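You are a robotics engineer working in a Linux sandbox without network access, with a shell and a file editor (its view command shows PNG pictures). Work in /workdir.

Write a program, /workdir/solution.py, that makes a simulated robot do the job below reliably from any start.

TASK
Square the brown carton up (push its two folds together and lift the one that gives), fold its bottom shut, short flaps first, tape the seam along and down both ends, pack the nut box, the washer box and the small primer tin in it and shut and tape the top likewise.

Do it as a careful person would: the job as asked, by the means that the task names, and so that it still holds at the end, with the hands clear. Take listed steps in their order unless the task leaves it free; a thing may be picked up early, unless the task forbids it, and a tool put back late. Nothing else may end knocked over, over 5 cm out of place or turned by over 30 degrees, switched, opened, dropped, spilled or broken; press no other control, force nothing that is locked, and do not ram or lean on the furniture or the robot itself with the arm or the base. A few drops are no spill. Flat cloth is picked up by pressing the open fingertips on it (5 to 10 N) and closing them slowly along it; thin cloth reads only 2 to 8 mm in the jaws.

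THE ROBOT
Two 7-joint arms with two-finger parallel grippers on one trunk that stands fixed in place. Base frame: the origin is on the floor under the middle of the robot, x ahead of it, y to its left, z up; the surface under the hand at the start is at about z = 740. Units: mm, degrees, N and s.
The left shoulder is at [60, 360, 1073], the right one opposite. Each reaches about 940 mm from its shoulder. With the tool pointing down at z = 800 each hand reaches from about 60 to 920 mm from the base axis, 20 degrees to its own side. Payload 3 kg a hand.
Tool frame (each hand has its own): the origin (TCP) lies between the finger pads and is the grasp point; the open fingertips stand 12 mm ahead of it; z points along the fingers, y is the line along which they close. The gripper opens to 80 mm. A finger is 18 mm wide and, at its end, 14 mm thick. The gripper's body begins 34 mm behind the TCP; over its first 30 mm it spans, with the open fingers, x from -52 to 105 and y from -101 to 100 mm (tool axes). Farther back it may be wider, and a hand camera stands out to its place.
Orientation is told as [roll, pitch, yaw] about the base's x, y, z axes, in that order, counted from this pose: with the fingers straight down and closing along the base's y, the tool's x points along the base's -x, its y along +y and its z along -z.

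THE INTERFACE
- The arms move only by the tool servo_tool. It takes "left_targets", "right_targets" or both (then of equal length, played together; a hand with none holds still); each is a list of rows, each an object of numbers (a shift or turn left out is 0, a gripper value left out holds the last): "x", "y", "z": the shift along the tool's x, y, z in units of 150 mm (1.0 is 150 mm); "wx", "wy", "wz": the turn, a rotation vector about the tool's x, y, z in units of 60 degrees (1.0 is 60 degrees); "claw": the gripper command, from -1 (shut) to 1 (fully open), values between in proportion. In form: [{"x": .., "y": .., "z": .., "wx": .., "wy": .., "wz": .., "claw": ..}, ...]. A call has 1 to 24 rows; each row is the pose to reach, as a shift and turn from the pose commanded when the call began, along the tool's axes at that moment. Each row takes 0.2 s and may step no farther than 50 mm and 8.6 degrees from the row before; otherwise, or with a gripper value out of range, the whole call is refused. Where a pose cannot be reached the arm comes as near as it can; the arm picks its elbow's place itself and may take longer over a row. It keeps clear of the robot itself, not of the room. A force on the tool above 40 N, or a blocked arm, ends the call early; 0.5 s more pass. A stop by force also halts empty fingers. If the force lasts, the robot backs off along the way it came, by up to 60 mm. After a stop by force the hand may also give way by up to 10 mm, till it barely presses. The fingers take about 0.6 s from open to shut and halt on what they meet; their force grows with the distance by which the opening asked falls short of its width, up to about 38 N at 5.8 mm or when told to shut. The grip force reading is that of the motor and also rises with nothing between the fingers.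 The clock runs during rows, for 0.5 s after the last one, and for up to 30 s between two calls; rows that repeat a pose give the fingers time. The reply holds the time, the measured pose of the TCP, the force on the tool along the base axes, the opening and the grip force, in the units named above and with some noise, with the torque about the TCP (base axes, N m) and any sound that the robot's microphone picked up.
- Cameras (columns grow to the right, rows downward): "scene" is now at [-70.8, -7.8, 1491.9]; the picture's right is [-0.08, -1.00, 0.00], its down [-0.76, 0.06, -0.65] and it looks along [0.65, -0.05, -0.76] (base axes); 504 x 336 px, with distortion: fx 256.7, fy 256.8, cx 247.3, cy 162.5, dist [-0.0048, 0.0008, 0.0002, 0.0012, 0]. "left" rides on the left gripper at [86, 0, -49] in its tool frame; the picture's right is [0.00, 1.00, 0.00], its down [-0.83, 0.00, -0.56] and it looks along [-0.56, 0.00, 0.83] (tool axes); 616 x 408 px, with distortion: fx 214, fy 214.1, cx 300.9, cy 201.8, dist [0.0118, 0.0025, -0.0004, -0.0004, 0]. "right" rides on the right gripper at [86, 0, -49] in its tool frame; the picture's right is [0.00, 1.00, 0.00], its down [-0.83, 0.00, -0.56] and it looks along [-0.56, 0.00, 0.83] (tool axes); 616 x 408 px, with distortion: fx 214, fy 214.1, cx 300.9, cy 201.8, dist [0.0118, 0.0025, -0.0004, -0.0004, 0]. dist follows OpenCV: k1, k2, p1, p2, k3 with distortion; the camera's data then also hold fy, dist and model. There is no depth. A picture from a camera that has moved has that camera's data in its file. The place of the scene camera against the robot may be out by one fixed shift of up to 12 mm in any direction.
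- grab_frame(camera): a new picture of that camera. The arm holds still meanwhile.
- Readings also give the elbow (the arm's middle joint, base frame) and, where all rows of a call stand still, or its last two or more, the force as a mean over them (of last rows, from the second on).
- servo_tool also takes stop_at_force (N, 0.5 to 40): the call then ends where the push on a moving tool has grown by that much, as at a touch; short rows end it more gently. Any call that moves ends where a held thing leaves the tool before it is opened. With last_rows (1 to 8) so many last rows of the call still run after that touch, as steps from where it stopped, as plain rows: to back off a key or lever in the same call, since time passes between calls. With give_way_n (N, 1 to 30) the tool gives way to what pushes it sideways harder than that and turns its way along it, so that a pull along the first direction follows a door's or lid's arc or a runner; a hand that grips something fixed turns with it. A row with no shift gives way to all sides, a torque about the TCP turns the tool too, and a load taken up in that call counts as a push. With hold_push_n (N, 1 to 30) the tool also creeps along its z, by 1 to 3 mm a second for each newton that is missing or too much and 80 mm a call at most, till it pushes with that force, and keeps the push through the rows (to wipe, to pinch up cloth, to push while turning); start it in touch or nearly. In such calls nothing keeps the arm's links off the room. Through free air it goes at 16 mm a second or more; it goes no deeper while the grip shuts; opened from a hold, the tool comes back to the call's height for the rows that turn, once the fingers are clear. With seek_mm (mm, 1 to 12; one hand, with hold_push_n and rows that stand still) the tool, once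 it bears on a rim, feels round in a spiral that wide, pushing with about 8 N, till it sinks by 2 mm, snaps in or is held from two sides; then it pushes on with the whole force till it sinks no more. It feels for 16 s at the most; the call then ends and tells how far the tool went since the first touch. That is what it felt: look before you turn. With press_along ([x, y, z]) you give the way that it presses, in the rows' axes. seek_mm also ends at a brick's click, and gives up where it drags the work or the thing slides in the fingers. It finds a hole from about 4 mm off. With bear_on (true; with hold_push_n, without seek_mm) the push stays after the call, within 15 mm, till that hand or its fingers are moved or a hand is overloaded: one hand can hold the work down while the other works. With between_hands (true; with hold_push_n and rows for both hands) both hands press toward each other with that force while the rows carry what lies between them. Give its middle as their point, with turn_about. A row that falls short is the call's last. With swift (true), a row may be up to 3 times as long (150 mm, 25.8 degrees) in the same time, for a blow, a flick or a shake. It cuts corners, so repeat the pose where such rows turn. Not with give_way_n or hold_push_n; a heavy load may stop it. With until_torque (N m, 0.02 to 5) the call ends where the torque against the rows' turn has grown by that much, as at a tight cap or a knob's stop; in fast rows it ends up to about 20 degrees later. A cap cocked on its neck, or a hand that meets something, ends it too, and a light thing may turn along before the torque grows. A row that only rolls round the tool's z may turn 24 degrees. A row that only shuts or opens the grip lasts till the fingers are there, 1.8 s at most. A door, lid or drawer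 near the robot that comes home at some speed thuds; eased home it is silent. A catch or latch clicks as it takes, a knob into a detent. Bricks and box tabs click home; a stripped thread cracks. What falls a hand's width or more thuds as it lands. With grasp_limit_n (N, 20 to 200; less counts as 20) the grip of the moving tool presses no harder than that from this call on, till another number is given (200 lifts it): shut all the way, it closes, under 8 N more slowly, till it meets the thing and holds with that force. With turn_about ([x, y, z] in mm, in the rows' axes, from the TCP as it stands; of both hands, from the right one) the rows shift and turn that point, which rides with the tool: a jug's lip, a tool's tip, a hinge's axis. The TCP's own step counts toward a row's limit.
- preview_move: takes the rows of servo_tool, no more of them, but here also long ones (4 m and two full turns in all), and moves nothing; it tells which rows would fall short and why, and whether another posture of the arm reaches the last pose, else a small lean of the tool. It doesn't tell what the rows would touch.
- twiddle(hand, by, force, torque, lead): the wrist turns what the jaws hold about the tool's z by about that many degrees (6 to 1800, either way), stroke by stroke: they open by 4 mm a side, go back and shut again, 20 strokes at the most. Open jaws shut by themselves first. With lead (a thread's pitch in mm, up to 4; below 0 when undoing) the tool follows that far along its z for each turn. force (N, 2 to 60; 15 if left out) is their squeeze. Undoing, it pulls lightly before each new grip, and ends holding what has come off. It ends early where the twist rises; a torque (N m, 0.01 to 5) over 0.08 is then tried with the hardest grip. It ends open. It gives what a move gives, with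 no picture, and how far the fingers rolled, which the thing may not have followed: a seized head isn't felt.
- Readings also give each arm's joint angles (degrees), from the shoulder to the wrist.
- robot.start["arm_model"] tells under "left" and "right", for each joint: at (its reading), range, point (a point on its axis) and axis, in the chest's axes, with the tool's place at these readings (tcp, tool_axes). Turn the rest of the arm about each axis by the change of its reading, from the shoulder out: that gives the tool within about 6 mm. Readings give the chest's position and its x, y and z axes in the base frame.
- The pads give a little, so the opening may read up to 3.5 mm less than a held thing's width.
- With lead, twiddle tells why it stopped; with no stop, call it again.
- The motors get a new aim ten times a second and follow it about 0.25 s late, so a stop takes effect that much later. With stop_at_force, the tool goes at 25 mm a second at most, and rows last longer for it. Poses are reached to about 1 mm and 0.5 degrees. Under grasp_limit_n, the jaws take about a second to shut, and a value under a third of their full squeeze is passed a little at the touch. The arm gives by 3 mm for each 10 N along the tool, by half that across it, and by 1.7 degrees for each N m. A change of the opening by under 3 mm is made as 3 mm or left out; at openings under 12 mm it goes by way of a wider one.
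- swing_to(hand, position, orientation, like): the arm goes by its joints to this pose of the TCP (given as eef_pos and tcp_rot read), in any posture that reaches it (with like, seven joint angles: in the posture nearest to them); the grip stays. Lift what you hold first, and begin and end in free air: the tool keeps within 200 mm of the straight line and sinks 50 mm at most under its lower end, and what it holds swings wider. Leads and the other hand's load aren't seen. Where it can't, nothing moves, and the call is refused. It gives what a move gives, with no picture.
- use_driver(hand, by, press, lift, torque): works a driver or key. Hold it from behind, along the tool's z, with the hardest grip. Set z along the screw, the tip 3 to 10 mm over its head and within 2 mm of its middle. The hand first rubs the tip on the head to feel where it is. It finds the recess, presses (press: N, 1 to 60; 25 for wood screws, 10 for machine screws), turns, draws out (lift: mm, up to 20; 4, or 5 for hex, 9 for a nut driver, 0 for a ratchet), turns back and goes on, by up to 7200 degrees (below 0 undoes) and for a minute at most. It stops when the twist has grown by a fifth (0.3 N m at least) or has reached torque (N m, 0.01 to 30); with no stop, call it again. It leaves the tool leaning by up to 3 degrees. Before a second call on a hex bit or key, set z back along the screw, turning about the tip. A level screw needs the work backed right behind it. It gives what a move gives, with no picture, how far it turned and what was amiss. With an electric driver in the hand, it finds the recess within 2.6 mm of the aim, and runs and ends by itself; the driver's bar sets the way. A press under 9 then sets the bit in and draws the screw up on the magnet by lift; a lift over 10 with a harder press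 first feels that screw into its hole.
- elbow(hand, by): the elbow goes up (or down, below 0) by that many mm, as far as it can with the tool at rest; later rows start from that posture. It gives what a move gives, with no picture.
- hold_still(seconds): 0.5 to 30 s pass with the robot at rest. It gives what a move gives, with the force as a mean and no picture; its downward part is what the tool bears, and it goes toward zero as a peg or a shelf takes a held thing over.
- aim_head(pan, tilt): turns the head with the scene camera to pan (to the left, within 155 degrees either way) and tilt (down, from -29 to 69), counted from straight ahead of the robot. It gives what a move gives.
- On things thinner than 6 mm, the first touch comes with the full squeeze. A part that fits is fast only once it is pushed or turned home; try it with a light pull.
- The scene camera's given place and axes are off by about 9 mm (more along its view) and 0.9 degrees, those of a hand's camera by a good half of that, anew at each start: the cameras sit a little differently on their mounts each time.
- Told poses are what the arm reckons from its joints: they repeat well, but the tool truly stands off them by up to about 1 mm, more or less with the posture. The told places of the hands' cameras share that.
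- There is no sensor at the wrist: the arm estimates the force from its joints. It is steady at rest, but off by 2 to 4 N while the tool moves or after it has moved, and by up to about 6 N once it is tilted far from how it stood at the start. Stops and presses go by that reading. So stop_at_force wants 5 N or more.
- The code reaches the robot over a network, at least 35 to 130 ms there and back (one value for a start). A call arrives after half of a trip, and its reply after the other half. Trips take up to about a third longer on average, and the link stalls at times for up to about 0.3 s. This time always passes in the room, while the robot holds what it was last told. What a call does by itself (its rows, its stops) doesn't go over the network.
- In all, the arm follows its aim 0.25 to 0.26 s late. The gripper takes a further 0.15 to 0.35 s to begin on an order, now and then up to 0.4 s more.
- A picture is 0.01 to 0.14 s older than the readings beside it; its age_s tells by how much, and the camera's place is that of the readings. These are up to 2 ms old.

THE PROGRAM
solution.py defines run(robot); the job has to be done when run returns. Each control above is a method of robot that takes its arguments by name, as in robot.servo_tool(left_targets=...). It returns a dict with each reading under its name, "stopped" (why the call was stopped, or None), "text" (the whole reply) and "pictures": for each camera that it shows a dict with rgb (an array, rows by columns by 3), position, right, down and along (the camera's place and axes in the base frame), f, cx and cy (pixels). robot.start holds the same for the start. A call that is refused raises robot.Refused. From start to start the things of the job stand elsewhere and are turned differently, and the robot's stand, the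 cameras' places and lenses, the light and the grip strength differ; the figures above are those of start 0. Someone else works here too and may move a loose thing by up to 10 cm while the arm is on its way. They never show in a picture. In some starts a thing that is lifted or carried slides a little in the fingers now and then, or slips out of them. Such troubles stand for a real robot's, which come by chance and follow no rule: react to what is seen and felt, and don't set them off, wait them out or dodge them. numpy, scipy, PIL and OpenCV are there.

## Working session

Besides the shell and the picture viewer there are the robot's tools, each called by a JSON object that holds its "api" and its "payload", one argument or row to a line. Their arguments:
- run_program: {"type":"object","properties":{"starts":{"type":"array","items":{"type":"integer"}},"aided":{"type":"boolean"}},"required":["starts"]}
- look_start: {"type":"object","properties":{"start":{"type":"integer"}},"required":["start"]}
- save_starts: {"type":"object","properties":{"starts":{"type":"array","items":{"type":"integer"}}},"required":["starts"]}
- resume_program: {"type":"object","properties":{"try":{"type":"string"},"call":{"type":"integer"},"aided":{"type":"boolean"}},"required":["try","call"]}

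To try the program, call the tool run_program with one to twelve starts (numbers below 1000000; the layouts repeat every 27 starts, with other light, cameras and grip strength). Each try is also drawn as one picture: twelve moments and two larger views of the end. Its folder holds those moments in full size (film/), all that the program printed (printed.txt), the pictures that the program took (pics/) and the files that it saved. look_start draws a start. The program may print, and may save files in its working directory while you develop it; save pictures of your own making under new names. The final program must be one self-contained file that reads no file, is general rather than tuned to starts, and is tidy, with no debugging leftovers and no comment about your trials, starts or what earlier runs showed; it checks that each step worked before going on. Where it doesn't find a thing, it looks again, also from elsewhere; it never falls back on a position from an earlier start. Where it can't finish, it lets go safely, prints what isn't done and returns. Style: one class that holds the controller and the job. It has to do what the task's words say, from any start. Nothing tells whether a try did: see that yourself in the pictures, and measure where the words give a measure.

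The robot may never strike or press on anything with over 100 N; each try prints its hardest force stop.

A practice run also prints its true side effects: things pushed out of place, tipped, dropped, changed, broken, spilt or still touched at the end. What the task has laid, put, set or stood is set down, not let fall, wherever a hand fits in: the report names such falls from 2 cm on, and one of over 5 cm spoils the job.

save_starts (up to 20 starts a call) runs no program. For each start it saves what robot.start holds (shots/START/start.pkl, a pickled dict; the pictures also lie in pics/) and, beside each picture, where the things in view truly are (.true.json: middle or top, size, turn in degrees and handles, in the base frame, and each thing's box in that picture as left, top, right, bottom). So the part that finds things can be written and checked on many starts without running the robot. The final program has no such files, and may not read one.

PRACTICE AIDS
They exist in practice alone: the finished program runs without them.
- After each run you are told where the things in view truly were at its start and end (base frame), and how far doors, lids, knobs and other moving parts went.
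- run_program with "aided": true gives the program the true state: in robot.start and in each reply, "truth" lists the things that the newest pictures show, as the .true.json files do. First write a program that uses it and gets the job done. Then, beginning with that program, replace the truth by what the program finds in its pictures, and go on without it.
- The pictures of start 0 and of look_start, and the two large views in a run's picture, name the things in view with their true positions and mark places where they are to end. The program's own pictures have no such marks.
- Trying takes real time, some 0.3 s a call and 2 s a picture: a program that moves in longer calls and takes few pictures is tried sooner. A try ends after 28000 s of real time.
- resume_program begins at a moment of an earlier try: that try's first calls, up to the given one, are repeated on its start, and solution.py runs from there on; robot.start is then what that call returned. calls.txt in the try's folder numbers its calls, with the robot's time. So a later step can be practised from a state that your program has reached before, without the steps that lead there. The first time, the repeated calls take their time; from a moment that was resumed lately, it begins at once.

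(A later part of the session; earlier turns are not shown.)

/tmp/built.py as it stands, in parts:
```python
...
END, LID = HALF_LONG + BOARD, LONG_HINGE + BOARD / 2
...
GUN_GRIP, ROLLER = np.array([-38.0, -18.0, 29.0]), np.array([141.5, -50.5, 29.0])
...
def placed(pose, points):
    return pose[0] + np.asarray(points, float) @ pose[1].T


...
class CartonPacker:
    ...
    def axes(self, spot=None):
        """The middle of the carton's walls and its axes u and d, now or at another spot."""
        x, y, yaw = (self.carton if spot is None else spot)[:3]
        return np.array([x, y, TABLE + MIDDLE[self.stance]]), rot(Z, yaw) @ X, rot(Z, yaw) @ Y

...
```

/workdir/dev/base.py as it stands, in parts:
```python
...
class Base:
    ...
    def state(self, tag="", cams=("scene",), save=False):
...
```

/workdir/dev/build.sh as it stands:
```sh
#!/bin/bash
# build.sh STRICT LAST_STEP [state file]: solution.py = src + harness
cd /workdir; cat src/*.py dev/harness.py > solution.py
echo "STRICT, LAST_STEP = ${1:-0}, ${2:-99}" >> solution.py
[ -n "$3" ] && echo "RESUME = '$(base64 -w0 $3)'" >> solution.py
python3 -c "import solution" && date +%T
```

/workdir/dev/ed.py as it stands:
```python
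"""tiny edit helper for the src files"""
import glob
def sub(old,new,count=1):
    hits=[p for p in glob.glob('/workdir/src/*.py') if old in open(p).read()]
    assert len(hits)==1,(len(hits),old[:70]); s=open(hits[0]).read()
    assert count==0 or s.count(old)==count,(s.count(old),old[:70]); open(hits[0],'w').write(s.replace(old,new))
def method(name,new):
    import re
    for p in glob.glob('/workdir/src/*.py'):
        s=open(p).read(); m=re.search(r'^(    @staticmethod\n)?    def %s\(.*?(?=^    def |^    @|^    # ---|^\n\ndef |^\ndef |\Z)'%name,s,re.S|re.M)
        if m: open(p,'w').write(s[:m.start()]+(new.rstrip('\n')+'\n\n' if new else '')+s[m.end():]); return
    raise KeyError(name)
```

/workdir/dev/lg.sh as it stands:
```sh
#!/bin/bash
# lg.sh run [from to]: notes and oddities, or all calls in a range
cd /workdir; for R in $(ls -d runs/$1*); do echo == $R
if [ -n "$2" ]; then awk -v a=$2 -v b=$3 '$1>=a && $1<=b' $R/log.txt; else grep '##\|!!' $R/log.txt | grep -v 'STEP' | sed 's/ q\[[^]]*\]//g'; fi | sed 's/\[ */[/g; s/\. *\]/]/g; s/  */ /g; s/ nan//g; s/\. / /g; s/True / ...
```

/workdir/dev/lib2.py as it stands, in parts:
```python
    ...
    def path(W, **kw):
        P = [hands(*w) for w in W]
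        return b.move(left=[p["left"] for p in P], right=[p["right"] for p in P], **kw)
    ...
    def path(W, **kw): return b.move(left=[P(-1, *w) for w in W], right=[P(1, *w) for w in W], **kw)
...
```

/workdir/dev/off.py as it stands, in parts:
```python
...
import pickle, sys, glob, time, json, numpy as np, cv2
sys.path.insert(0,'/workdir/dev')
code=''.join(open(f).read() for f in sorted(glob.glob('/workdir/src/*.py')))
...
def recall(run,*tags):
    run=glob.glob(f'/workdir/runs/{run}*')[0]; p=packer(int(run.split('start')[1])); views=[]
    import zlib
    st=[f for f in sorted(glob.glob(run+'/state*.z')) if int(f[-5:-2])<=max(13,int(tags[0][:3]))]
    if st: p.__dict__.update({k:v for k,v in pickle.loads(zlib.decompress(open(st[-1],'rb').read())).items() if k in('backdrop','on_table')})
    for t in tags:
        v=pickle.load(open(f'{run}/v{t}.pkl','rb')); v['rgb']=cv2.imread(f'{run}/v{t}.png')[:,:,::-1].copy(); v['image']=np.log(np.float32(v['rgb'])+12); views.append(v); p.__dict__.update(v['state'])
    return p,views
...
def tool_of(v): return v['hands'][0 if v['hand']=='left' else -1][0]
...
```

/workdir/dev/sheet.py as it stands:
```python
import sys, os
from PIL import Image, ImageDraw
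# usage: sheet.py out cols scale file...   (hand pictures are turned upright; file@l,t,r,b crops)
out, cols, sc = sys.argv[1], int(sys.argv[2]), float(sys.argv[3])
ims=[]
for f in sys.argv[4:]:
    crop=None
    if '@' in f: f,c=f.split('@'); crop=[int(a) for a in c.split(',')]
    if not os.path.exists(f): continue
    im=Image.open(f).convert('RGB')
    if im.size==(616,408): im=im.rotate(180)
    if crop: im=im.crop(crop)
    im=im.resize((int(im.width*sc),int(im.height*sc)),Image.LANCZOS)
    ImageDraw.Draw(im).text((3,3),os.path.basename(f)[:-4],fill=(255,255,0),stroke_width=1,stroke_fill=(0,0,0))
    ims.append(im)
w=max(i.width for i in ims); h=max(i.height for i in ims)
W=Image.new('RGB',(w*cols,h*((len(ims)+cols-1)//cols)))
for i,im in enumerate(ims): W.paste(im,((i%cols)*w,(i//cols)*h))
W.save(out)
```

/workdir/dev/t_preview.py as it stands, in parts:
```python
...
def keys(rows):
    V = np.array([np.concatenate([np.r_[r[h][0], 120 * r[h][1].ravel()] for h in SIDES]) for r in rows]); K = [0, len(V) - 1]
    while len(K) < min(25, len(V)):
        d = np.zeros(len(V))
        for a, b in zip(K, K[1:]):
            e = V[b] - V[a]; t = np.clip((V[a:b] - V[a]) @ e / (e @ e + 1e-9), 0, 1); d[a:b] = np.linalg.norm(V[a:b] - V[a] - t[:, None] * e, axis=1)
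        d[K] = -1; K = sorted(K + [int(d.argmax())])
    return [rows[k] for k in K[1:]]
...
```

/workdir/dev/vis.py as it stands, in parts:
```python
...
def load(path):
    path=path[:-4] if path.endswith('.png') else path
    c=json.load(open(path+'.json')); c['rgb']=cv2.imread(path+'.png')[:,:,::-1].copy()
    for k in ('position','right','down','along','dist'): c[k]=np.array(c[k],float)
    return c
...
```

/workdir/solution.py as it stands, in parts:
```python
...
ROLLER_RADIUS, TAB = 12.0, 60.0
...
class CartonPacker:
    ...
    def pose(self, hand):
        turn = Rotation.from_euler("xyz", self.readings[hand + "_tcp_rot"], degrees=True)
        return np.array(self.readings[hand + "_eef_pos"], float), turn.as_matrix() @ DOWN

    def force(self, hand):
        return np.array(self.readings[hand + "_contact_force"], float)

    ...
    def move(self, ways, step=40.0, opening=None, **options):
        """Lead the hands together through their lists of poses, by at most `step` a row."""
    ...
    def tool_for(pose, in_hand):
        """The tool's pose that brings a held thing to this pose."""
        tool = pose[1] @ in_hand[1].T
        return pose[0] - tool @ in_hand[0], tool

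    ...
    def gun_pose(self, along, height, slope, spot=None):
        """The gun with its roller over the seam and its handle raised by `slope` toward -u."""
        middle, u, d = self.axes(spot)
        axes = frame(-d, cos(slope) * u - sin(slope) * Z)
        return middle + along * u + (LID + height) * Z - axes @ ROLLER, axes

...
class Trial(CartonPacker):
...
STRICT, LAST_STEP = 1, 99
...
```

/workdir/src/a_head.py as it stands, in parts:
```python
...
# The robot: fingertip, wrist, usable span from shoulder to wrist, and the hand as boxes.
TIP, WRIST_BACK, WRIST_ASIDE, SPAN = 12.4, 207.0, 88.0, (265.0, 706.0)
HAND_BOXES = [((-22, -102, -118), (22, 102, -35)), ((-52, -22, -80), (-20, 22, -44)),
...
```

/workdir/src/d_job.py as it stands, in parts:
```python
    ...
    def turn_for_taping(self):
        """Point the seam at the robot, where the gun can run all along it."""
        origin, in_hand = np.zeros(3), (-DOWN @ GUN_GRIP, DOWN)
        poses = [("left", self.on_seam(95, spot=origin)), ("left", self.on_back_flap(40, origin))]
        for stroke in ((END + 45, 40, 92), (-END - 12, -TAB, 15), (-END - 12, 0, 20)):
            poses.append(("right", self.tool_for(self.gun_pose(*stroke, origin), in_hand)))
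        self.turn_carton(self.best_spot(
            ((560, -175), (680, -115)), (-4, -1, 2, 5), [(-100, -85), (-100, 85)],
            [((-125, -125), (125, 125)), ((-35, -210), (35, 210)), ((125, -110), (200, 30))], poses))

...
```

```bash
cd /workdir; cat > /tmp/t.py <<'E'
import sys; sys.path.insert(0,'/workdir/dev')
from ed import *
sub("(265.0, 706.0)","(170.0, 706.0)")
sub("((560, -175), (680, -115)), (-4, -1, 2, 5)","((560, -190), (660, -120)), (-4, -1, 2, 5)")
sub("(END + 45, 40, 92)","(END + 50, 40, 92)")
E
python3 /tmp/t.py; cat dev/mockall.sh; time dev/mockall.sh 2>&1 | cut -c1-330
```

```text
cd /workdir; export OMP_NUM_THREADS=1 OPENBLAS_NUM_THREADS=1; (python3 dev/mock.py $(seq 0 13) > /tmp/m1 2>&1 & python3 dev/mock.py $(seq 14 26) > /tmp/m2 2>&1; wait); cat /tmp/m1 /tmp/m2 | sed 's/hands@fold_short_flaps=1[12]//; s/hands@fold_long_flaps=\(1[0-4]\|[0-9]\b\)//; s/hands@\(travel:\)\?run_gun=[0-5]\b//g; s/  */ /g'
0 edge356 t470 [[602,-164,-88],[604,-229,-88],[595,-190,5],[571,-167,-76],[584,-172,5]] 
1 edge420 t496 [('l','was',[732,218]),[602,-164,-92],[600,-229,-92],[595,-190,5],[565,-173,-76],[613,-155,-1]] 
2 edge474 t517 [('l','nut',[637,212]),('l','sma',[792,259]),[643,-135,-88],[645,-200,-88],[631,-120,-4],[606,-133,-76],[631,-149,-4]] 
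3 edge468 t489 [('l','was',[786,148]),[643,-129,-88],[645,-194,-88],[631,-120,-4],[600,-144,-76],[625,-149,-4]] 
4 edge484 t516 [('l','was',[595,270]),('l','sma',[792,259]),[655,-117,-88],[657,-182,-88],[636,-155,-4],[600,-144,-82],[631,-149,-4]] 
5 edge460 t538 [('l','nut',[643,212]),('l','was',[565,125]),('l','sma',[792,259]),[637,-135,-88],[640,-200,-88],[613,-190,2],[583,-161,-82],[625,-149,-4]] 
6 edge342 t505 [('l','was',[661,177]),[532,-170,-88],[534,-235,-88],[560,-190,5],[560,-184,-76],[560,-190,5]] reach-r@run_gun=16 hit-r@run_gun=22
7 edge436 t520 [('l','nut',[679,253]),('l','was',[548,270]),[614,-164,-88],[616,-229,-88],[595,-190,5],[571,-173,-82],[613,-155,-1]] 
8 edge476 t482 [[637,-152,-92],[635,-217,-92],[613,-190,2],[595,-167,-70],[625,-138,-4]] 
9 edge410 t481 [[608,-81,-88],[610,-146,-88],[589,-190,5],[571,-161,-76],[589,-149,5]] 
10 edge416 t493 [('l','nut',[548,253]),[608,-164,-88],[610,-229,-88],[595,-190,5],[571,-161,-76],[613,-155,-1]] 
11 edge412 t514 [('l','nut',[536,264]),('l','was',[774,160]),[620,-123,-88],[622,-188,-88],[595,-190,5],[571,-161,-76],[601,-161,2]] 
12 edge394 t494 [('l','was',[738,177]),[596,-152,-88],[598,-217,-88],[595,-190,5],[571,-173,-76],[584,-184,5]] 
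13 edge372 t539 [('l','nut',[542,241]),('l','was',[798,264]),[596,-170,-88],[598,-235,-88],[584,-190,5],[571,-161,-76],[572,-190,5]] 
14 edge368 t517 [('l','nut',[655,247]),('l','was',[536,142]),[579,-170,-88],[581,-235,-88],[572,-190,5],[542,-184,-76],[560,-190,5]] reach-r@run_gun=5 reach-r@travel:put_down=40
15 edge462 t482 [[614,-152,-92],[612,-217,-92],[613,-190,2],[577,-179,-82],[625,-149,-4]] 
16 edge438 t517 [('l','nut',[697,253]),('l','was',[673,125]),[620,-146,-88],[622,-211,-88],[595,-190,5],[577,-161,-76],[613,-155,-1]] 
17 edge482 t527 [('l','nut',[685,259]),('l','sma',[565,288]),[649,-123,-88],[651,-188,-88],[625,-190,-1],[595,-161,-82],[631,-149,-4]] 
18 edge410 t522 [('l','nut',[703,241]),('l','was',[673,125]),[590,-93,-88],[593,-158,-88],[595,-190,5],[571,-167,-76],[613,-155,-1]] 
19 edge510 t493 [('l','nut',[637,282]),[672,-99,-88],[675,-164,-88],[642,-155,-4],[624,-127,-82],[642,-149,-4]] 
20 edge472 t491 [('l','was',[667,264]),[643,-140,-88],[645,-205,-88],[625,-190,-1],[595,-156,-76],[631,-149,-4]] 
21 edge356 t540 [('l','nut',[643,218]),('l','was',[500,253]),('l','sma',[786,253]),[584,-164,-88],[587,-229,-88],[595,-190,5],[571,-161,-76],[589,-161,5]] 
22 edge528 t510 [('l','nut',[738,247]),('l','was',[709,125]),[678,-105,-88],[681,-170,-88],[648,-161,-4],[629,-133,-82],[648,-149,-4]] 
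23 edge464 t510 [('l','nut',[643,218]),('l','was',[798,270]),[643,-123,-88],[645,-188,-88],[631,-120,-4],[600,-139,-76],[625,-149,-4]] 
24 edge452 t483 [[637,-111,-92],[635,-176,-92],[613,-190,2],[577,-167,-82],[613,-155,-1]] 
25 edge516 t523 [('l','nut',[613,288]),('l','was',[780,282]),[678,-87,-88],[681,-152,-88],[642,-138,-4],[635,-110,-76],[642,-149,-4]] 
26 edge414 t522 [('r','was',[488,166]),('l','sma',[679,235]),[602,-176,-88],[604,-241,-88],[595,-190,5],[542,-207,-76],[613,-155,-1]] 
real	2m40.530s
user	5m9.556s
sys	0m0.992s
```

```bash
cd /workdir; dev/build.sh 1 99 runs/056_start12/state072.z
```

```text
08:55:11
```

{"api": "resume_program", "payload": {
  "try": "056_start12",
  "call": 72,
  "aided": true
}}

```text
start 12: the program ran to its end; ended at 268 s after 51 calls; force stops 0; side effects: parcel back bottom is still touched; parcel front bottom is still touched; parcel gun is still touched; picture: runs/059_start12/film.png
truly, at the start (base frame, mm): nut box middle [540.0, 126.0, 759.0], turned -112.0 degrees; brown carton inside top [651.0, -181.0, 828.0], turned -137.0 degrees; washer box middle [722.0, 37.0, 756.0], turned -117.0 degrees; small primer tin middle [614.0, 237.0, 760.0], turned 70.0 degrees; brown carton back bottom flap middle [493.0, -260.0, 752.0], turned to 0.0 degrees (shut 90.0, open 0.0); brown carton back wall middle [557.0, -329.0, 752.0], turned to 178.0 degrees (shut 90.0, open 0.0); brown carton right bottom flap middle [470.0, -287.0, 745.0], turned to -0.0 degrees (shut 90.0, open 0.0); brown carton front bottom flap middle [617.0, -145.0, 742.0], turned to 0.0 degrees (shut 90.0, open 0.0); brown carton back top flap middle [621.0, -398.0, 752.0], turned to 0.0 degrees (shut 90.0, open 0.0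); brown carton left bottom flap middle [646.0, -124.0, 749.0], turned to 0.0 degrees (shut 90.0, open 0.0); brown carton left wall middle [707.0, -190.0, 749.0], turned to 2.0 degrees (shut 90.0, open 0.0); brown carton front top flap middle [745.0, -282.0, 742.0], turned to 0.0 degrees (shut 90.0, open 0.0); brown carton left top flap middle [768.0, -256.0, 749.0], turned to 0.0 degrees (shut 90.0, open 0.0)
truly, at the end (base frame, mm): brown carton middle [613.0, -271.0, 876.0], turned 8.0 degrees; nut box middle [540.0, 126.0, 759.0], turned -112.0 degrees; brown carton inside top [601.0, -185.0, 921.0], turned 8.0 degrees; washer box middle [740.0, 189.0, 756.0], turned -20.0 degrees; small primer tin middle [614.0, 237.0, 760.0], turned 70.0 degrees; brown carton left bottom flap middle [523.0, -196.0, 923.0], turned to 89.7 degrees (shut 90.0, open 0.0); red tape gun middle [776.0, -160.0, 1011.0], turned 6.0 degrees; brown carton left wall middle [480.0, -201.0, 876.0], turned to 89.9 degrees (shut 90.0, open 0.0); brown carton front bottom flap middle [607.0, -228.0, 927.0], turned to 89.6 degrees (shut 90.0, open 0.0); brown carton back bottom flap middle [595.0, -141.0, 927.0], turned to 90.0 degrees (shut 90.0, open 0.0); brown carton back wall middle [589.0, -99.0, 876.0], turned to 90.1 degrees (shut 90.0, open 0.0); brown carton right bottom flap middle [679.0, -174.0, 923.0], turned to 89.7 degrees (shut 90.0, open 0.0); brown carton left top flap middle [480.0, -201.0, 787.0], turned to 0.0 degrees (shut 90.0, open 0.0); brown carton right wall middle [721.0, -168.0, 877.0], turned to 89.9 degrees (shut 90.0, open 0.0); brown carton back top flap middle [589.0, -100.0, 783.0], turned to 1.8 degrees (shut 90.0, open 0.0); carton leaflet middle [967.0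, -318.0, 873.0], turned -87.0 degrees
truly, parts that move: brown carton back bottom flap turns from 90 (shut) to 0 (open) degrees: 0 at the start, 0 to 90 on the way, 90 at the end; brown carton back wall turns from 90 (shut) to 0 (open) degrees: 178 at the start, 89.7 to 178 on the way, 90.1 at the end; brown carton right bottom flap turns from 90 (shut) to 0 (open) degrees: -0 at the start, -0 to 91.2 on the way, 89.7 at the end; brown carton front bottom flap turns from 90 (shut) to 0 (open) degrees: 0 at the start, 0 to 90 on the way, 89.6 at the end; brown carton back top flap turns from 90 (shut) to 0 (open) degrees: 0 at the start, 0 to 1.9 on the way, 1.8 at the end; brown carton left bottom flap turns from 90 (shut) to 0 (open) degrees: 0 at the start, 0 to 91.1 on the way, 89.7 at the end; brown carton left wall turns from 90 (shut) to 0 (open) degrees: 2 at the start, 2 to 90.3 on the way, 89.9 at the end; brown carton front top flap turns from 90 (shut) to 0 (open) degrees: 0 at the start, 0 to 4.4 on the way, 0.9 at the end
Trying to tape the bottom: the tape did not take on the far wall.
```

```bash
cd /workdir; W=300 dev/lg.sh 059
```

```text
== runs/059_start12
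83 carton e0.31 e0.31 n707 [597.9 -190.7 5 87.6 0.2 60.1 -0.9 59.9] drift [2.6 -0.7 0] err [0.4 -0.7 0 0.3 0.2 -0.5 -0.9 -0.6] 1s
102 carton e0.27 e0.27 n602 [601.2 -184.1 8 89.7 45.9 83.6 36.7 84.9] drift [3.3 6.5 3] err [0.2 0.9 0 -0.2 -0.1 -3.4 1.1 -2.1] 1s
104 measure tape gun m1.00 e0.40 [673.8 -626.6 -7.1] err [-0.2 0.4 -0.1] tilt 0
108 measure tape gun m0.87 e0.38 [675.3 -627.5 -7.1] err [1.3 -0.5 -0.1] tilt 0
115 hold tape gun e0.45 n72 [0.9 -0.2 0.2 -0.3]
121 RECOVER
```

```bash
cd /workdir; W=300 dev/lg.sh 059 113 125; ls runs/059_start12/film | tail -3; ls runs/059_start12/pics | tail -2; python3 dev/sheet.py /tmp/o.png 2 1.2 runs/059_start12/v122l.png runs/059_start12/v123r.png $(ls runs/059_start12/film/*.png | tail -2)
```

```text
== runs/059_start12
113 260s travel<run_gun R[781 -185 1147] F[-2.5 -1.7 -6.2] o22 q[-18 43 24 70 68 88 69] 
114 261s travel<run_gun R[790 -158 1146] F[-1.4 0.5 -6] o22 q[-16 49 26 63 70 90 74] 
115 hold tape gun e0.45 n72 [0.9 -0.2 0.2 -0.3]
116 263s run_gun<tape_seam R[790 -158 1046] F[-2 -0.5 -4.9] o22 q[-15 56 24 65 68 88 66] 
117 264s run_gun<tape_seam R[768 -162 1047] F[0.5 0.2 -6.6] o22 q[-17 51 25 74 69 88 61] 
118 265s run_gun<tape_seam R[765 -162 1047] F[1.9 0.5 -5.4] o22 q[-18 50 25 74 69 88 60] 
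119 266s run_gun<tape_seam R[762 -162 1048] F[1.7 1.2 -7] o22 q[-18 50 25 76 69 88 60] 
120 267s run_gun<tape_seam R[759 -163 1047] F[3.1 1.7 -6.1] o23 q[-18 49 25 77 69 88 60] 
121 268s run_gun<tape_seam R[756 -163 1047] F[3.8 1.3 -5.5] o23 q[-18 48 25 78 70 87 59] 
121 RECOVER
09_255s.png
10_255s.png
11_268s.png
151_right.json
151_right.png
```

View /workdir/runs/059_start12/film.png

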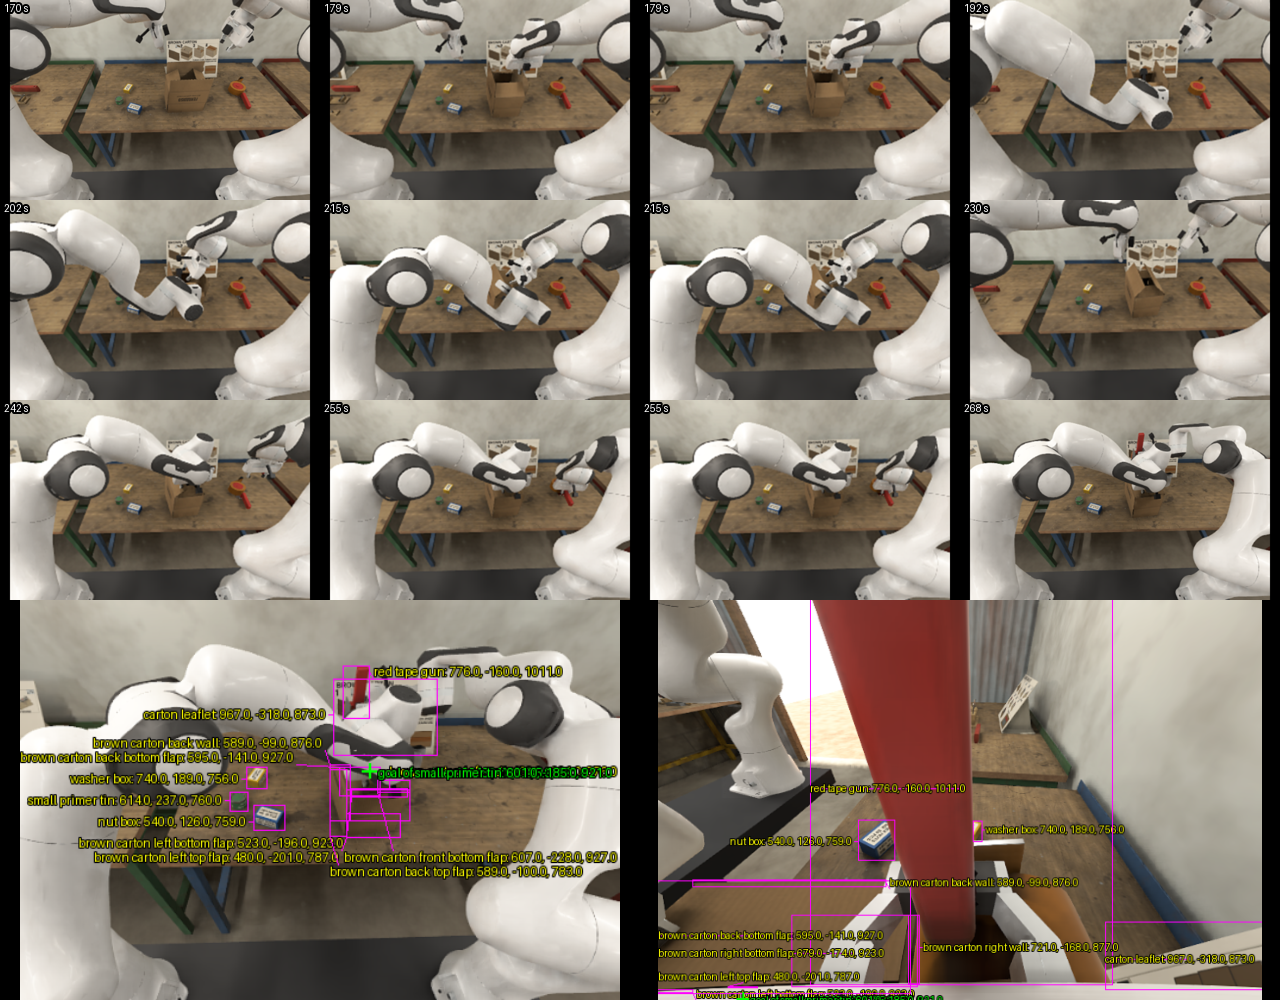

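```bash
cd /workdir; for r in 043 044 045 046 047; do echo == $r; grep -v TRUE runs/${r}_start7/printed.txt | grep -A1 "t_\|cut\|rip\|snap" | cut -c1-150 | head -14; done; grep -l "t_touch\|rip" dev/p*.py dev/e*.py; cat dev/p10.py dev/p11.py | cut -c1-250
```

```text
== 043
== 044
[244] k_grip_nut FL[ 1.3 -1.5 -0.3] FR[ 0.6 -0.9  4.2] 
51.4 22.1
== 045
[261] k_grip_nut FL[ 0.4 -1.4 -0.1] FR[ 0.3 -0.1  0.2] 
51.4 22.5
--
[274] k_out_nut FL[ 1.4 -1.   0.3] FR[ 0.1  0.  -0.1]  the left forearm leant on something, up to 12 N
{'nut box': ([533.0, -208.0, 763.0], -170.0, 0), 'washer box': ([828.0, 53.0, 756.0], -174.0, 0), 'small primer tin': ([629.0, 113.0, 760.0], 17.0, 0)
== 046
[149] t_touch FL[-0.9  0.9  9.3] FR[-0.7  0.6 -3.7]  heard: rip
   roller [135.9   0.5 -53.1] [0.3, -0.6, -0.81] [ 0.   0.  -0.5]
[150] t_-30 FL[-0.8 -0.4  9. ] FR[-2.6  0.1 -3.4] 
   roller [135.7  -0.7 -28.6] [0.2, -0.63, -1.25] [-1.   0.   0.5]
[152] t_0 FL[ 0.6 -0.6  9. ] FR[-6.5 -0.3 -3.1]  heard: rip
   roller [130.   0.   3.] [0.19, 0.02, -1.21] [ 0.   0.  -0.5]
[153] t_c FL[ 0.6 -0.7  8.9] FR[-5.8 -0.4 -3.4] 
   roller [122.8   0.2  10.5] [0.21, 0.19, -1.14] [ 0.   0.  -0.5]
[154] t_90 FL[ 1.7 -1.3  7.6] FR[-4.4  3.7  0.2]  heard: rip
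   roller [88.2  0.1 10.1] [0.04, 0.19, -0.92] [ 0.   0.  -0.5]
[156] t_50 FL[ 0.8 -0.6  8.2] FR[-5.5  2.2  2.4]  heard: rip
   roller [48.5 -0.6 10.3] [0.02, 0.31, -1.0] [ 0.   0.  -0.5]
== 047
dev/p1.py
dev/p11.py
dev/p12.py
dev/p4.py
dev/p6.py
dev/p7.py
dev/e2.py
dev/e4.py
dev/e7.py
dev/ed.py
def run(robot):
    b = Base(robot)
    b.truth.update({"nut box": dict(centre=[702, 14, 759], yaw=-88), "washer box": dict(centre=[828, 53, 756], yaw=-174), "small primer tin": dict(centre=[629, 113, 760], yaw=0)})
    m, yaw, u = carton(b, 0)
    flip(b, m, yaw, V(600, -220, 0), 0)
    m, yaw, u = carton(b, 0); assert m[2] < 800
    turn_carton(b, m, yaw, V(570, -200, m[2]), -80)
    m, yaw, u = carton(b, -75)
    b.reach("right", b.cam_pose(m + 260 * u + 150 * Z, m + 100 * u, -Z)); line(b, "end_wall", ("right",))
    b.reach("left", b.cam_pose(m - 260 * u + 150 * Z, m - 100 * u, -Z)); line(b, "end_wall", ("left",))
    pack(b, m, u)
def run(robot):
    b = Base(robot)
    m, yaw, u = carton(b, -80); b.top = V(m[0], m[1], 930)
    for k in range(3):
        try: b.state("x", ("scene", "left")); pack(b, m, u, "tin"); break
        except Fault: b.grip("left", 80)
    m, yaw, u = carton(b, -80)
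    fold_short(b, m, u)
    turn_carton(b, m, yaw, V(625, -230, m[2]), 2); b.top = V(625, -230, 930)
    m, yaw, u = carton(b, 0)
    fold_long(b, m, u)
```

```bash
cd /workdir; for r in 038 039 040 ; do echo == $r; grep -v TRUE runs/${r}_start7/printed.txt | grep -A1 "t_\|cut\|rip\|snap" | cut -c1-110 | paste - - | head -14; done; python3 - <<'E'
import sys; sys.path.insert(0,'/workdir/dev')
from off import *
p,(v,)=recall('059','123r')
(name,(origin,axes)),(place,tool)=p.held['right'],tool_of(v)
m,u,d=p.axes(); A=np.column_stack([u,d,Z])
g=[t for t in v['truth'] if 'gun' in t['name']][0]; print(g)
print('model centre',(placed((place,tool),placed((origin,axes),(0,0,29)))-m)@A,'true',(np.array(g['centre'])-m)@A,'tcp',(place-m)@A,'roller',(placed((place,tool),placed((origin,axes),ROLLER))-m)@A, 'handle',(np.array(g['handles'][0])-m)@A)
E
```

```text
== 038
[149] t_touch FL[0.  1.  8.9] FR[-2.3 -0.1 -3.5] 	   roller [136.3   0.5 -52.8] [-16, 56, 18, 61, 73, 91, 69]
[153] t_50 FL[0.9 0.  8.6] FR[-4.8  0.2  4.1]  heard: rip, rip	   roller [47.9 -0.7 10.4] [-22, 34, 20, 90, 76, 92, 64]
--	[168] t_end FL[-1.9  0.4 13.4] FR[-5.5  1.2  2. ]  heard: rip
   roller [-109.8   -0.6    7.4] [-32, -12, 14, 158, 73, 104, -29]	[171] t_c2 FL[-1.8  0.2 13.4] FR[-7.6  0.9  3.4] 
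   roller [-128.1   -0.4    3.6] [-32, -12, 12, 163, 70, 103, -46]	[173] t_down FL[ 5.3 -1.  12.1] FR[-22.5  -3.2  13.5] 
   roller [-127.8   -0.6  -39.3] [-32, 2, 12, 162, 68, 96, -65]	
== 039
[149] t_touch FL[0.  1.  8.9] FR[-2.3 -0.1 -3.5] 	   roller [136.3   0.5 -52.8] [-16, 56, 18, 61, 73, 91, 69]
[153] t_50 FL[0.9 0.  8.6] FR[-4.8  0.2  4.1]  heard: rip, rip	   roller [47.9 -0.7 10.4] [-22, 34, 20, 90, 76, 92, 64]
--	[168] t_end FL[-1.9  0.4 13.4] FR[-5.5  1.2  2. ]  heard: rip
   roller [-109.8   -0.6    7.4] [-32, -12, 14, 158, 73, 104, -29]	[171] t_c2 FL[-2.7  0.4 12.7] FR[-6.3  2.1 -2.3] 
   roller [-135.5   -1.5   -5. ] [-33, -11, 12, 164, 69, 103, -46]	[172] t_15 FL[-1.8 -0.1 12.3] FR[-7.4  1.  -1.4] 
   roller [-134.5   -0.4  -16.3] [-32, -8, 12, 164, 69, 101, -50]	[174] t_35 FL[-0.2  0.  11.9] FR[-9.8  1.1  0.2]  heard: rip
   roller [-133.5    0.1  -36.2] [-32, -2, 12, 163, 68, 98, -58]	[175] t_down FL[ 1.2 -0.2 12.3] FR[-12.4  -0.3   0.7]  heard: rip
   roller [-132.9    0.2  -56.7] [-32, 3, 12, 162, 68, 96, -60]	[178] cut FL[ 0.2  0.6 12.4] FR[-9.8 -0.5 -2.1]  heard: snap
   roller [-132.6    0.3  -55.6] [-29, -4, 13, 152, 74, 101, -10]	
== 040
{'name': 'red tape gun', 'centre': [776.0, -160.0, 1011.0], 'size': [307.0, 125.0, 58.0], 'yaw': 6.0, 'tilt': 90, 'foot_top_z': [854.0, 1168.0], 'handles': [[753.0, -163.0, 1103.0]]}
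model centre [174.3   -1.09 132.69] true [176.49  -0.5  134.5 ] tcp [156.54  -0.92 170.8 ] roller [122.9   -1.31  -8.49] handle [153.3   -0.26 226.5 ]
```

View /workdir/runs/059_start12/v108r.png

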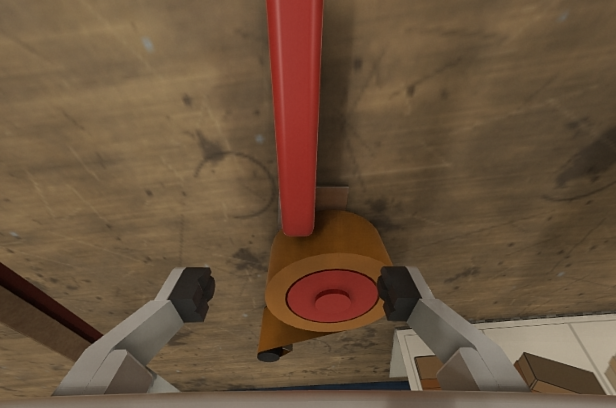

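```bash
cd /workdir; ls runs/046_start7; cat runs/046_start7/printed.txt | cut -c1-200 | head -40; grep -l "t_-30\|f\"t_{" dev/*.py; cat dev/e11.py | cut -c1-260; cat dev/e10.py | cut -c1-260
```

```text
calls.txt
fault_l.json
fault_l.png
fault_r.json
fault_r.png
fault_s.json
fault_s.png
film
film.png
pics
printed.txt
solution.py
t_50_r.json
t_50_r.png
t_50_s.json
t_50_s.png
[148] pre FL[ 1.7 -0.4  8.5] FR[-5.6  1.4 -2.6] 
   roller [147.3   1.4 -52.1] [-0.02, 0.2, -0.97] [ 0.   0.  -0.5]
[149] t_touch FL[-0.9  0.9  9.3] FR[-0.7  0.6 -3.7]  heard: rip
   roller [135.9   0.5 -53.1] [0.3, -0.6, -0.81] [ 0.   0.  -0.5]
[150] t_-30 FL[-0.8 -0.4  9. ] FR[-2.6  0.1 -3.4] 
   roller [135.7  -0.7 -28.6] [0.2, -0.63, -1.25] [-1.   0.   0.5]
[152] t_0 FL[ 0.6 -0.6  9. ] FR[-6.5 -0.3 -3.1]  heard: rip
   roller [130.   0.   3.] [0.19, 0.02, -1.21] [ 0.   0.  -0.5]
[153] t_c FL[ 0.6 -0.7  8.9] FR[-5.8 -0.4 -3.4] 
   roller [122.8   0.2  10.5] [0.21, 0.19, -1.14] [ 0.   0.  -0.5]
[154] t_90 FL[ 1.7 -1.3  7.6] FR[-4.4  3.7  0.2]  heard: rip
   roller [88.2  0.1 10.1] [0.04, 0.19, -0.92] [ 0.   0.  -0.5]
[156] t_50 FL[ 0.8 -0.6  8.2] FR[-5.5  2.2  2.4]  heard: rip
   TRUE t_50: BB=90 FB=90 LB=90 RB=90 BT=1 FT=1 LT=0 BW=90 LW=90 RW=90 | carton:[636, -317, 876] y3.0 t90 inside:[631, -230, 921] y3.0 tNone
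   roller [48.5 -0.6 10.3] [0.02, 0.31, -1.0] [ 0.   0.  -0.5]
[166.9] FAULT
    l p[734.  -83.7 995.9] e[18.4 -8.8  8.2] r[  71.    26.  -175.5] F[-1.7 -1.  -1.6] T[-0.27, -0.15, 0.1] o56.0 g0.1 q[13, 42, 19, 85, 90, 40, 119]
    r p[ 727.4 -224.9 1116.7] e[-2.  -0.   3.4] r[ -88.9   85.  -175.5] F[-4.9  1.2  1.1] T[0.01, 0.36, -0.97] o22.0 g37.2 q[-22, 34, 20, 89, 76, 92, 64]
    left hand out of reach, approached as far as the arm can: row 3 (row 3: joint 7 at its end (1 is at the shoulder); short by 9.0 mm and 6.0 degrees)
   TRUE fault: BB=90 FB=90 LB=90 RB=90 BT=1 LT=0 RT=-0 BW=90 LW=90 RW=90 | carton:[636, -316, 876] y3.0 t90 inside:[631, -230, 921] y3.0 tNone




















def run(robot):
    b = Base(robot); b.strict = False
    c = V(520, -120, 1080)
    first = True
    for tl, yl in ((0, 78), (35, 78), (0, 168), (35, 168)):
        x = rot(Z, yl) @ X; RL = rot(np.cross(Z, x), tl) @ frame(-Z, x=x)
        b.reach("right", (V(560, -480, 1100), frame(-Z, x=-Y))); b.reach("left", (c, RL))
        u = rot(Z, -12) @ X; d = np.cross(Z, u)
        for name, R, dirs in (("vert_u", frame(-Z, x=-d), (u, -d)), ("tilt35_u", rot(u, 35) @ frame(-Z, x=-d), (-d,)), ("tilt70_u", rot(u, 70) @ frame(-Z, x=-d), (-d,)), ("vert_d", frame(-Z, x=u), (u, -d)), ("vert_d2", frame(-Z, x=-u), (u,)), ("tilt45_d", rot(
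            for D in dirs:
                off = 179 * Z if name == "gun" else 0 * Z
                ds = np.linspace(300, 12, 24)
                rows = [b.row("right", c + off + s * D, R) for s in ds]
                t = robot.preview_move(right_targets=rows)["text"]
                if first: print(t[:900]); first = False
                import re
                bad = re.findall(r"row (\d+)[^;]*?other arm", t)
                print(tl, yl, name, "along", "u" if D is u else "-d", "first bad", round(ds[int(bad[0]) - 1]) if bad else None, "" if bad else t[:100])
def run(robot):
    b = Base(robot); b.mute = ("gun", "inside")
    m = V(559.5, -170, 876.5); u = rot(Z, -65) @ X; d = rot(Z, 90) @ u
    R = frame(-Z, x=-d)
    W = wall_pose(m - 123 * u + 35 * Z, u, Z, 15)
    b.move(left=[(W[0] - 60 * u + 100 * Z, W[1]), (W[0] - 40 * u, W[1]), (W[0] - 10 * u, W[1]), W], right=(m + 170 * u + 26 * d + 200 * Z, R), opening=dict(left=80, right=0))
    def P(a, up=0):
        c, s = cs(a); h = m + 120 * u + 47 * Z + 26 * d
        r = 70 if a <= 90 else 42
        p = h + r * (c * Z - s * u) + 3.3 * (c * u + s * Z) + (14 if a <= 90 else -14) * u + (12.4 + up) * Z
        return p, R
    b.move(right=[(P(0)[0] + 30 * u, R), (P(0)[0] + 5 * u, R)]); line(b, "pre", ("left", "right", "scene"))
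    a0 = 0
    for a in (10, 25, 45, 70, 90, 110, 125):
        b.move(right=[P(x) for x in np.linspace(a0, a, 6)], stop_at_force=15); line(b, f"f{a}", ("right", "scene")); a0 = a
        if a in (25, 45) or a >= 90:
            a0 = a * 0.3
            b.move(right=[P(x) for x in np.linspace(a, a0, 8)]); line(b, f"r{a}", ("right",)); 
            if a >= 90: b.note(robot.hold_still(seconds=5)); b.state("w", ("right",))
    robot.hold_still(seconds=20); b.state("w", ("right",))
```

```bash
cd /workdir; sed -n '/^def run/,$p' runs/046_start7/solution.py | cut -c1-260; for r in 030 031 032; do echo == $r; grep -v TRUE runs/${r}_start6/printed.txt | grep -A1 "t_\|cut\|rip\|snap" | cut -c1-110 | head -12; done; ls runs/04[0-5]*/end_wall* runs/03[0-9]*/*wall*
```

```text
def run(robot):
    b = Base(robot)
    m, yaw, u = carton(b, 0); d = np.cross(Z, u); T = -u; b.top = V(m[0], m[1], 930)
    def C(s, h, phi, side=0): return gun_pose(m + s * u + side * d + (53.8 + h) * Z, T, phi)
    def ln(tag, cams=()):
        line(b, tag, cams); p, R = b.pose("right"); r = p + R @ ROLLER - m; print("   roller", V(r @ u, r @ d, r[2] - 53.8), b.r["right_ft_torque"], true_carton(b)[0] - m)
    b.move(right=[(V(600, -600, 950), None), C(30, -100, 90, -220), C(60, 30, 90, -150), C(100, 30, 95), C(148, 25, 92), C(146, -55, 95)]); ln("pre")
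    b.move(right=C(131, -55, 96), step=5); ln("t_touch")
    b.move(right=C(130, -30, 96), step=10); ln("t_-30")
    b.move(right=C(130, 0, 96), step=10); ln("t_0")
    b.move(right=[C(123.3 + 7 * cs(a)[0], 7 * cs(a)[1], 96) for a in (30, 60, 90)], step=10); ln("t_c")
    b.move(right=C(90, 7, 95), step=10); ln("t_90")
    b.move(right=C(50, 7, 95), step=10); ln("t_50", ("scene", "right"))
    b.go("left", b.cmd["left"][0] + 40 * Z - 20 * u); b.go("left", b.cmd["left"][0] + 260 * d)
    b.reach("left", b.cam_pose(m + 200 * u + 200 * d + 70 * Z, m + 140 * u + 30 * Z, u)); ln("look", ("left",))

_run = run
def run(robot):
    try:
        _run(robot)
    except Fault:
        pass
    except Exception:
        import traceback; print(traceback.format_exc()[-900:])
    finally:
        print("\n" * 2500)
== 030
[157] t_end FL[-1.3  1.6  5.3] FR[ 1.2  3.3 -5.4] qL[32, 37, 10, 92, 39, 36, -82] qR[-18, -30, 3, 167, 81, 100
   roller [-127.8    0.2    5.6] [0.15, 0.06, 0.23] 22.0
[159] t_c2 FL[-2.  -0.2  5.1] FR[ 0.4  3.8 -4.6] qL[32, 37, 10, 92, 39, 36, -82] qR[-34, -35, 17, 174, 82, 108
   roller [-132.6   -0.5    2.7] [-0.01, 0.05, 0.16] 22.0
[161] t_down FL[ 0.8 -0.3  5.4] FR[-3.6  4.8 -4. ] qL[32, 37, 10, 91, 39, 36, -82] qR[-45, -19, 30, 173, 81, 1
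   roller [-132.7    2.   -61.6] [0.1, 0.44, 0.23] 22.1
[163] cut45 FL[0.9 0.  5.2] FR[-3.6  4.8 -5.7] qL[32, 37, 10, 91, 39, 36, -82] qR[-44, -20, 30, 170, 82, 105, 
   roller [-132.     0.9  -60.1] [0.08, 0.26, 0.0] 22.1
[164] cut52 FL[ 2.  -0.4  4.5] FR[-5.5  4.5 -6. ] qL[32, 37, 10, 91, 39, 36, -82] qR[-44, -20, 30, 167, 83, 10
   roller [-133.7    1.3  -60.4] [0.04, 0.55, 0.13] 22.1
[166] cut60 FL[3.9 0.1 4.4] FR[-8.7  2.6 -0.4] qL[32, 37, 10, 91, 39, 36, -82] qR[-45, -18, 32, 163, 84, 105, 
   roller [-133.6    2.1  -59.5] [0.21, 0.45, 0.2] 22.1
== 031
    assert robot.start["right_opening"] > 15
           ^^^^^^^^^^^^^^^^^^^^^^^^^^^^^^^^^
== 032
[156] t_end FL[-3.   3.2  7.9] FR[ 1.1  3.4 -5.8]  heard: rip
[159] t_c2 FL[-2.4  1.3  6.9] FR[ 0.7  3.7 -4.9]  right hand out of reach, approached as far as the arm can: r
[161] t_down FL[0.3 2.1 7.9] FR[-1.8  5.3 -4.5] 
[163] cut47 FL[-0.5  2.4  7.7] FR[-3.8  3.7 -5.9] 
[163] cut49 FL[-0.2  2.4  7.9] FR[-5.1  3.9 -5.8]  heard: snap
[164] cut51 FL[0.4 2.1 7.7] FR[-5.7  4.  -6.4] 
[165] cut53 FL[1.3 3.2 7.3] FR[-6.5  4.  -3.7] 
[178] gun_back FL[0.7 1.4 0.2] FR[ 0.5  1.6 -1.2] 
--
--
runs/044_start7/end_wall_l.json
runs/044_start7/end_wall_l.png
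runs/044_start7/end_wall_r.json
runs/044_start7/end_wall_r.png
runs/045_start7/end_wall_l.json
runs/045_start7/end_wall_l.png
runs/045_start7/end_wall_r.json
runs/045_start7/end_wall_r.pngls: cannot access 'runs/03[0-9]*/*wall*': No such file or directory
```

```bash
cd /workdir; cat > dev/exp.sh <<'E'
#!/bin/bash
# exp.sh RUN TAG file.py : solution = src + harness + experiment, state as at view TAG (resume at that call)
cd /workdir; python3 - $1 $2 <<'P'
import sys,glob,pickle,zlib
run=glob.glob(f'/workdir/runs/{sys.argv[1]}*')[0]; n=int(sys.argv[2][:3])
f=[f for f in sorted(glob.glob(run+'/state*.z')) if int(f[-5:-2])<=n][-1]
s=pickle.loads(zlib.decompress(open(f,'rb').read())); s.update(pickle.load(open(f'{run}/v{sys.argv[2]}.pkl','rb'))['state']); s['n']=n
open('/tmp/state.z','wb').write(zlib.compress(pickle.dumps(s)))
P
dev/build.sh ${STRICT:-1} 99 /tmp/state.z; cat $3 >> solution.py; cat >> solution.py <<'P'
def run(robot):
    try: experiment(Trial(robot))
    except KeyboardInterrupt: pass
    except Exception: print(traceback.format_exc()[-900:])
P
python3 -c "import solution"
E
chmod +x dev/exp.sh; cat > /tmp/x.py <<'E'
def experiment(s):
    middle, u, d = s.axes(); A = np.column_stack([u, d, Z])
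    def holding(*k): return s.tool_for(s.gun_pose(*k), s.held["right"][1])
    def roll(*k, step=5):
        s.move({"right": [holding(*k)]}, step)
        print(k, "roller", (placed(s.pose("right"), placed(s.held["right"][1], ROLLER)) - middle) @ A, "F", s.force("right") @ A, "T", np.round(np.array(s.readings["right_ft_torque"]) @ d / .18, 1), s.readings["right_opening"], s.readings["right_grip_force"], s.heard)
    roll(151, 30, 92, step=20)
    for slope in (92, 95, 98, 102):
        roll(151, -TAB, slope, step=20)
        for press in (2, 4, 7, 10):
            roll(135.3 - press, -TAB, slope)
            if "rip" in s.heard: return
E
dev/exp.sh 059 115r /tmp/x.py; sed -n 114,116p runs/059*/calls.txt; python3 - <<'E'
import pickle
v=pickle.load(open('/workdir/runs/059_start12/v115r.pkl','rb')); print(v.keys())
E
```

```text
08:58:46
114 261.0 s servo_tool
115 261.1 s grab_frame
116 263.0 s servo_tool
dict_keys(['position', 'right', 'down', 'along', 'f', 'cx', 'cy', 'fy', 'dist', 'model', 'age_s', 'hand', 'hands', 'truth', 'by', 'state'])
```

{"api": "resume_program", "payload": {
  "try": "059_start12",
  "call": 115,
  "aided": true
}}

```text
start 12: the program ran to its end; ended at 282 s after 23 calls; force stops 0; side effects: parcel back bottom is still touched; parcel front bottom is still touched; parcel gun is still touched; picture: runs/060_start12/film.png
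truly, at the start (base frame, mm): nut box middle [540.0, 126.0, 759.0], turned -112.0 degrees; brown carton inside top [651.0, -181.0, 828.0], turned -137.0 degrees; washer box middle [722.0, 37.0, 756.0], turned -117.0 degrees; small primer tin middle [614.0, 237.0, 760.0], turned 70.0 degrees; brown carton back bottom flap middle [493.0, -260.0, 752.0], turned to 0.0 degrees (shut 90.0, open 0.0); brown carton back wall middle [557.0, -329.0, 752.0], turned to 178.0 degrees (shut 90.0, open 0.0); brown carton right bottom flap middle [470.0, -287.0, 745.0], turned to -0.0 degrees (shut 90.0, open 0.0); brown carton front bottom flap middle [617.0, -145.0, 742.0], turned to 0.0 degrees (shut 90.0, open 0.0); brown carton back top flap middle [621.0, -398.0, 752.0], turned to 0.0 degrees (shut 90.0, open 0.0); brown carton left bottom flap middle [646.0, -124.0, 749.0], turned to 0.0 degrees (shut 90.0, open 0.0); brown carton left wall middle [707.0, -190.0, 749.0], turned to 2.0 degrees (shut 90.0, open 0.0); brown carton front top flap middle [745.0, -282.0, 742.0], turned to 0.0 degrees (shut 90.0, open 0.0); brown carton left top flap middle [768.0, -256.0, 749.0], turned to 0.0 degrees (shut 90.0, open 0.0)
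truly, at the end (base frame, mm): brown carton middle [613.0, -271.0, 876.0], turned 8.0 degrees; nut box middle [540.0, 126.0, 759.0], turned -112.0 degrees; brown carton inside top [601.0, -185.0, 921.0], turned 8.0 degrees; washer box middle [740.0, 189.0, 756.0], turned -20.0 degrees; small primer tin middle [614.0, 237.0, 760.0], turned 70.0 degrees; brown carton left bottom flap middle [523.0, -196.0, 923.0], turned to 89.7 degrees (shut 90.0, open 0.0); red tape gun middle [806.0, -156.0, 996.0], turned -172.0 degrees; brown carton left wall middle [480.0, -202.0, 876.0], turned to 89.9 degrees (shut 90.0, open 0.0); brown carton front bottom flap middle [607.0, -228.0, 927.0], turned to 89.6 degrees (shut 90.0, open 0.0); brown carton back bottom flap middle [595.0, -142.0, 927.0], turned to 90.0 degrees (shut 90.0, open 0.0); brown carton back wall middle [589.0, -99.0, 876.0], turned to 90.1 degrees (shut 90.0, open 0.0); brown carton left top flap middle [480.0, -202.0, 787.0], turned to 0.0 degrees (shut 90.0, open 0.0); brown carton right bottom flap middle [679.0, -174.0, 923.0], turned to 89.7 degrees (shut 90.0, open 0.0); brown carton right wall middle [721.0, -168.0, 876.0], turned to 89.9 degrees (shut 90.0, open 0.0); brown carton back top flap middle [589.0, -100.0, 783.0], turned to 1.6 degrees (shut 90.0, open 0.0); carton leaflet middle [967.0, -318.0, 873.0], turned -87.0 degrees
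truly, parts that move: brown carton back bottom flap turns from 90 (shut) to 0 (open) degrees: 0 at the start, 0 to 90 on the way, 90 at the end; brown carton back wall turns from 90 (shut) to 0 (open) degrees: 178 at the start, 89.7 to 178 on the way, 90.1 at the end; brown carton right bottom flap turns from 90 (shut) to 0 (open) degrees: -0 at the start, -0 to 91.2 on the way, 89.7 at the end; brown carton front bottom flap turns from 90 (shut) to 0 (open) degrees: 0 at the start, 0 to 90 on the way, 89.6 at the end; brown carton back top flap turns from 90 (shut) to 0 (open) degrees: 0 at the start, 0 to 1.9 on the way, 1.6 at the end; brown carton left bottom flap turns from 90 (shut) to 0 (open) degrees: 0 at the start, 0 to 91.1 on the way, 89.7 at the end; brown carton left wall turns from 90 (shut) to 0 (open) degrees: 2 at the start, 2 to 90.3 on the way, 89.9 at the end; brown carton front top flap turns from 90 (shut) to 0 (open) degrees: 0 at the start, 0 to 4.4 on the way, 1 at the end
(151, 30, 92) roller [151.7  -0.7  82.1] F [-4.7  0.7 -6.1] T 1.2 22.0 24.0 
(151, -60.0, 92) roller [150.7  -1.1  -8.5] F [-1.9 -1.1 -5.8] T 0.9 22.0 24.0 
(133.3, -60.0, 92) roller [135.7  -0.6  -8.2] F [-0.7 -0.3 -5.1] T -1.1 22.0 24.6 
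(131.3, -60.0, 92) roller [135.6  -1.1  -8.7] F [-0.4  1.6 -7.7] T -2.6 22.0 24.2 
(128.3, -60.0, 92) roller [133.5  -0.8  -9.1] F [ 2.2 -0.2 -6.9] T -3.1 22.0 24.1 
(125.30000000000001, -60.0, 92) roller [130.7  -0.6  -8.6] F [ 2.2  1.1 -5.6] T -3.7 22.4 23.7 
(151, -60.0, 95) roller [150.8  -0.4  -8.4] F [-3.2  0.  -8.7] T 0.6 22.0 23.8 
(133.3, -60.0, 95) roller [135.4  -0.7  -8.5] F [ 0.1  0.9 -7.3] T -0.5 22.0 24.0 
(131.3, -60.0, 95) roller [135.1  -0.4  -9. ] F [ 1.3  1.2 -6.2] T -1.8 22.0 23.9 
(128.3, -60.0, 95) roller [133.   -0.3  -8.7] F [ 2.1  1.4 -7.1] T -2.2 22.0 23.8 
(125.30000000000001, -60.0, 95) roller [130.1  -1.   -9.1] F [ 3.6  0.3 -6.7] T -2.0 22.4 24.0 
(151, -60.0, 98) roller [149.7  -0.7  -8.4] F [-3.7 -0.8 -6.5] T 0.0 22.0 24.7 
(133.3, -60.0, 98) roller [135.6  -1.   -8.3] F [-0.4  1.1 -6.7] T -2.4 22.0 24.7 
(131.3, -60.0, 98) roller [135.6  -0.5  -9.7] F [-0.2  0.5 -7.1] T -3.6 22.0 23.9 
(128.3, -60.0, 98) roller [133.1  -0.7  -9.8] F [ 2.5 -0.6 -8.6] T -4.5 22.0 24.2 
(125.30000000000001, -60.0, 98) roller [130.7  -0.1  -9.9] F [ 2.7 -1.4 -6.1] T -5.0 22.4 24.1 
(151, -60.0, 102) roller [151.2  -0.9  -8.7] F [-4.9 -0.6 -7.1] T -0.4 22.0 24.0 
(133.3, -60.0, 102) roller [135.5  -0.2  -8.7] F [ 0.2 -1.2 -6.7] T -1.6 22.0 24.4 
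(131.3, -60.0, 102) roller [135.4  -0.2 -10. ] F [ 1.8 -1.4 -6.3] T -3.4 22.0 23.6 
(128.3, -60.0, 102) roller [133.3  -0.6  -9.5] F [ 3.4 -0.9 -5.1] T -3.9 22.0 24.3 
(125.30000000000001, -60.0, 102) roller [130.3  -0.9 -10. ] F [ 2.6 -0.1 -7.2] T -4.0 22.4 24.0
```

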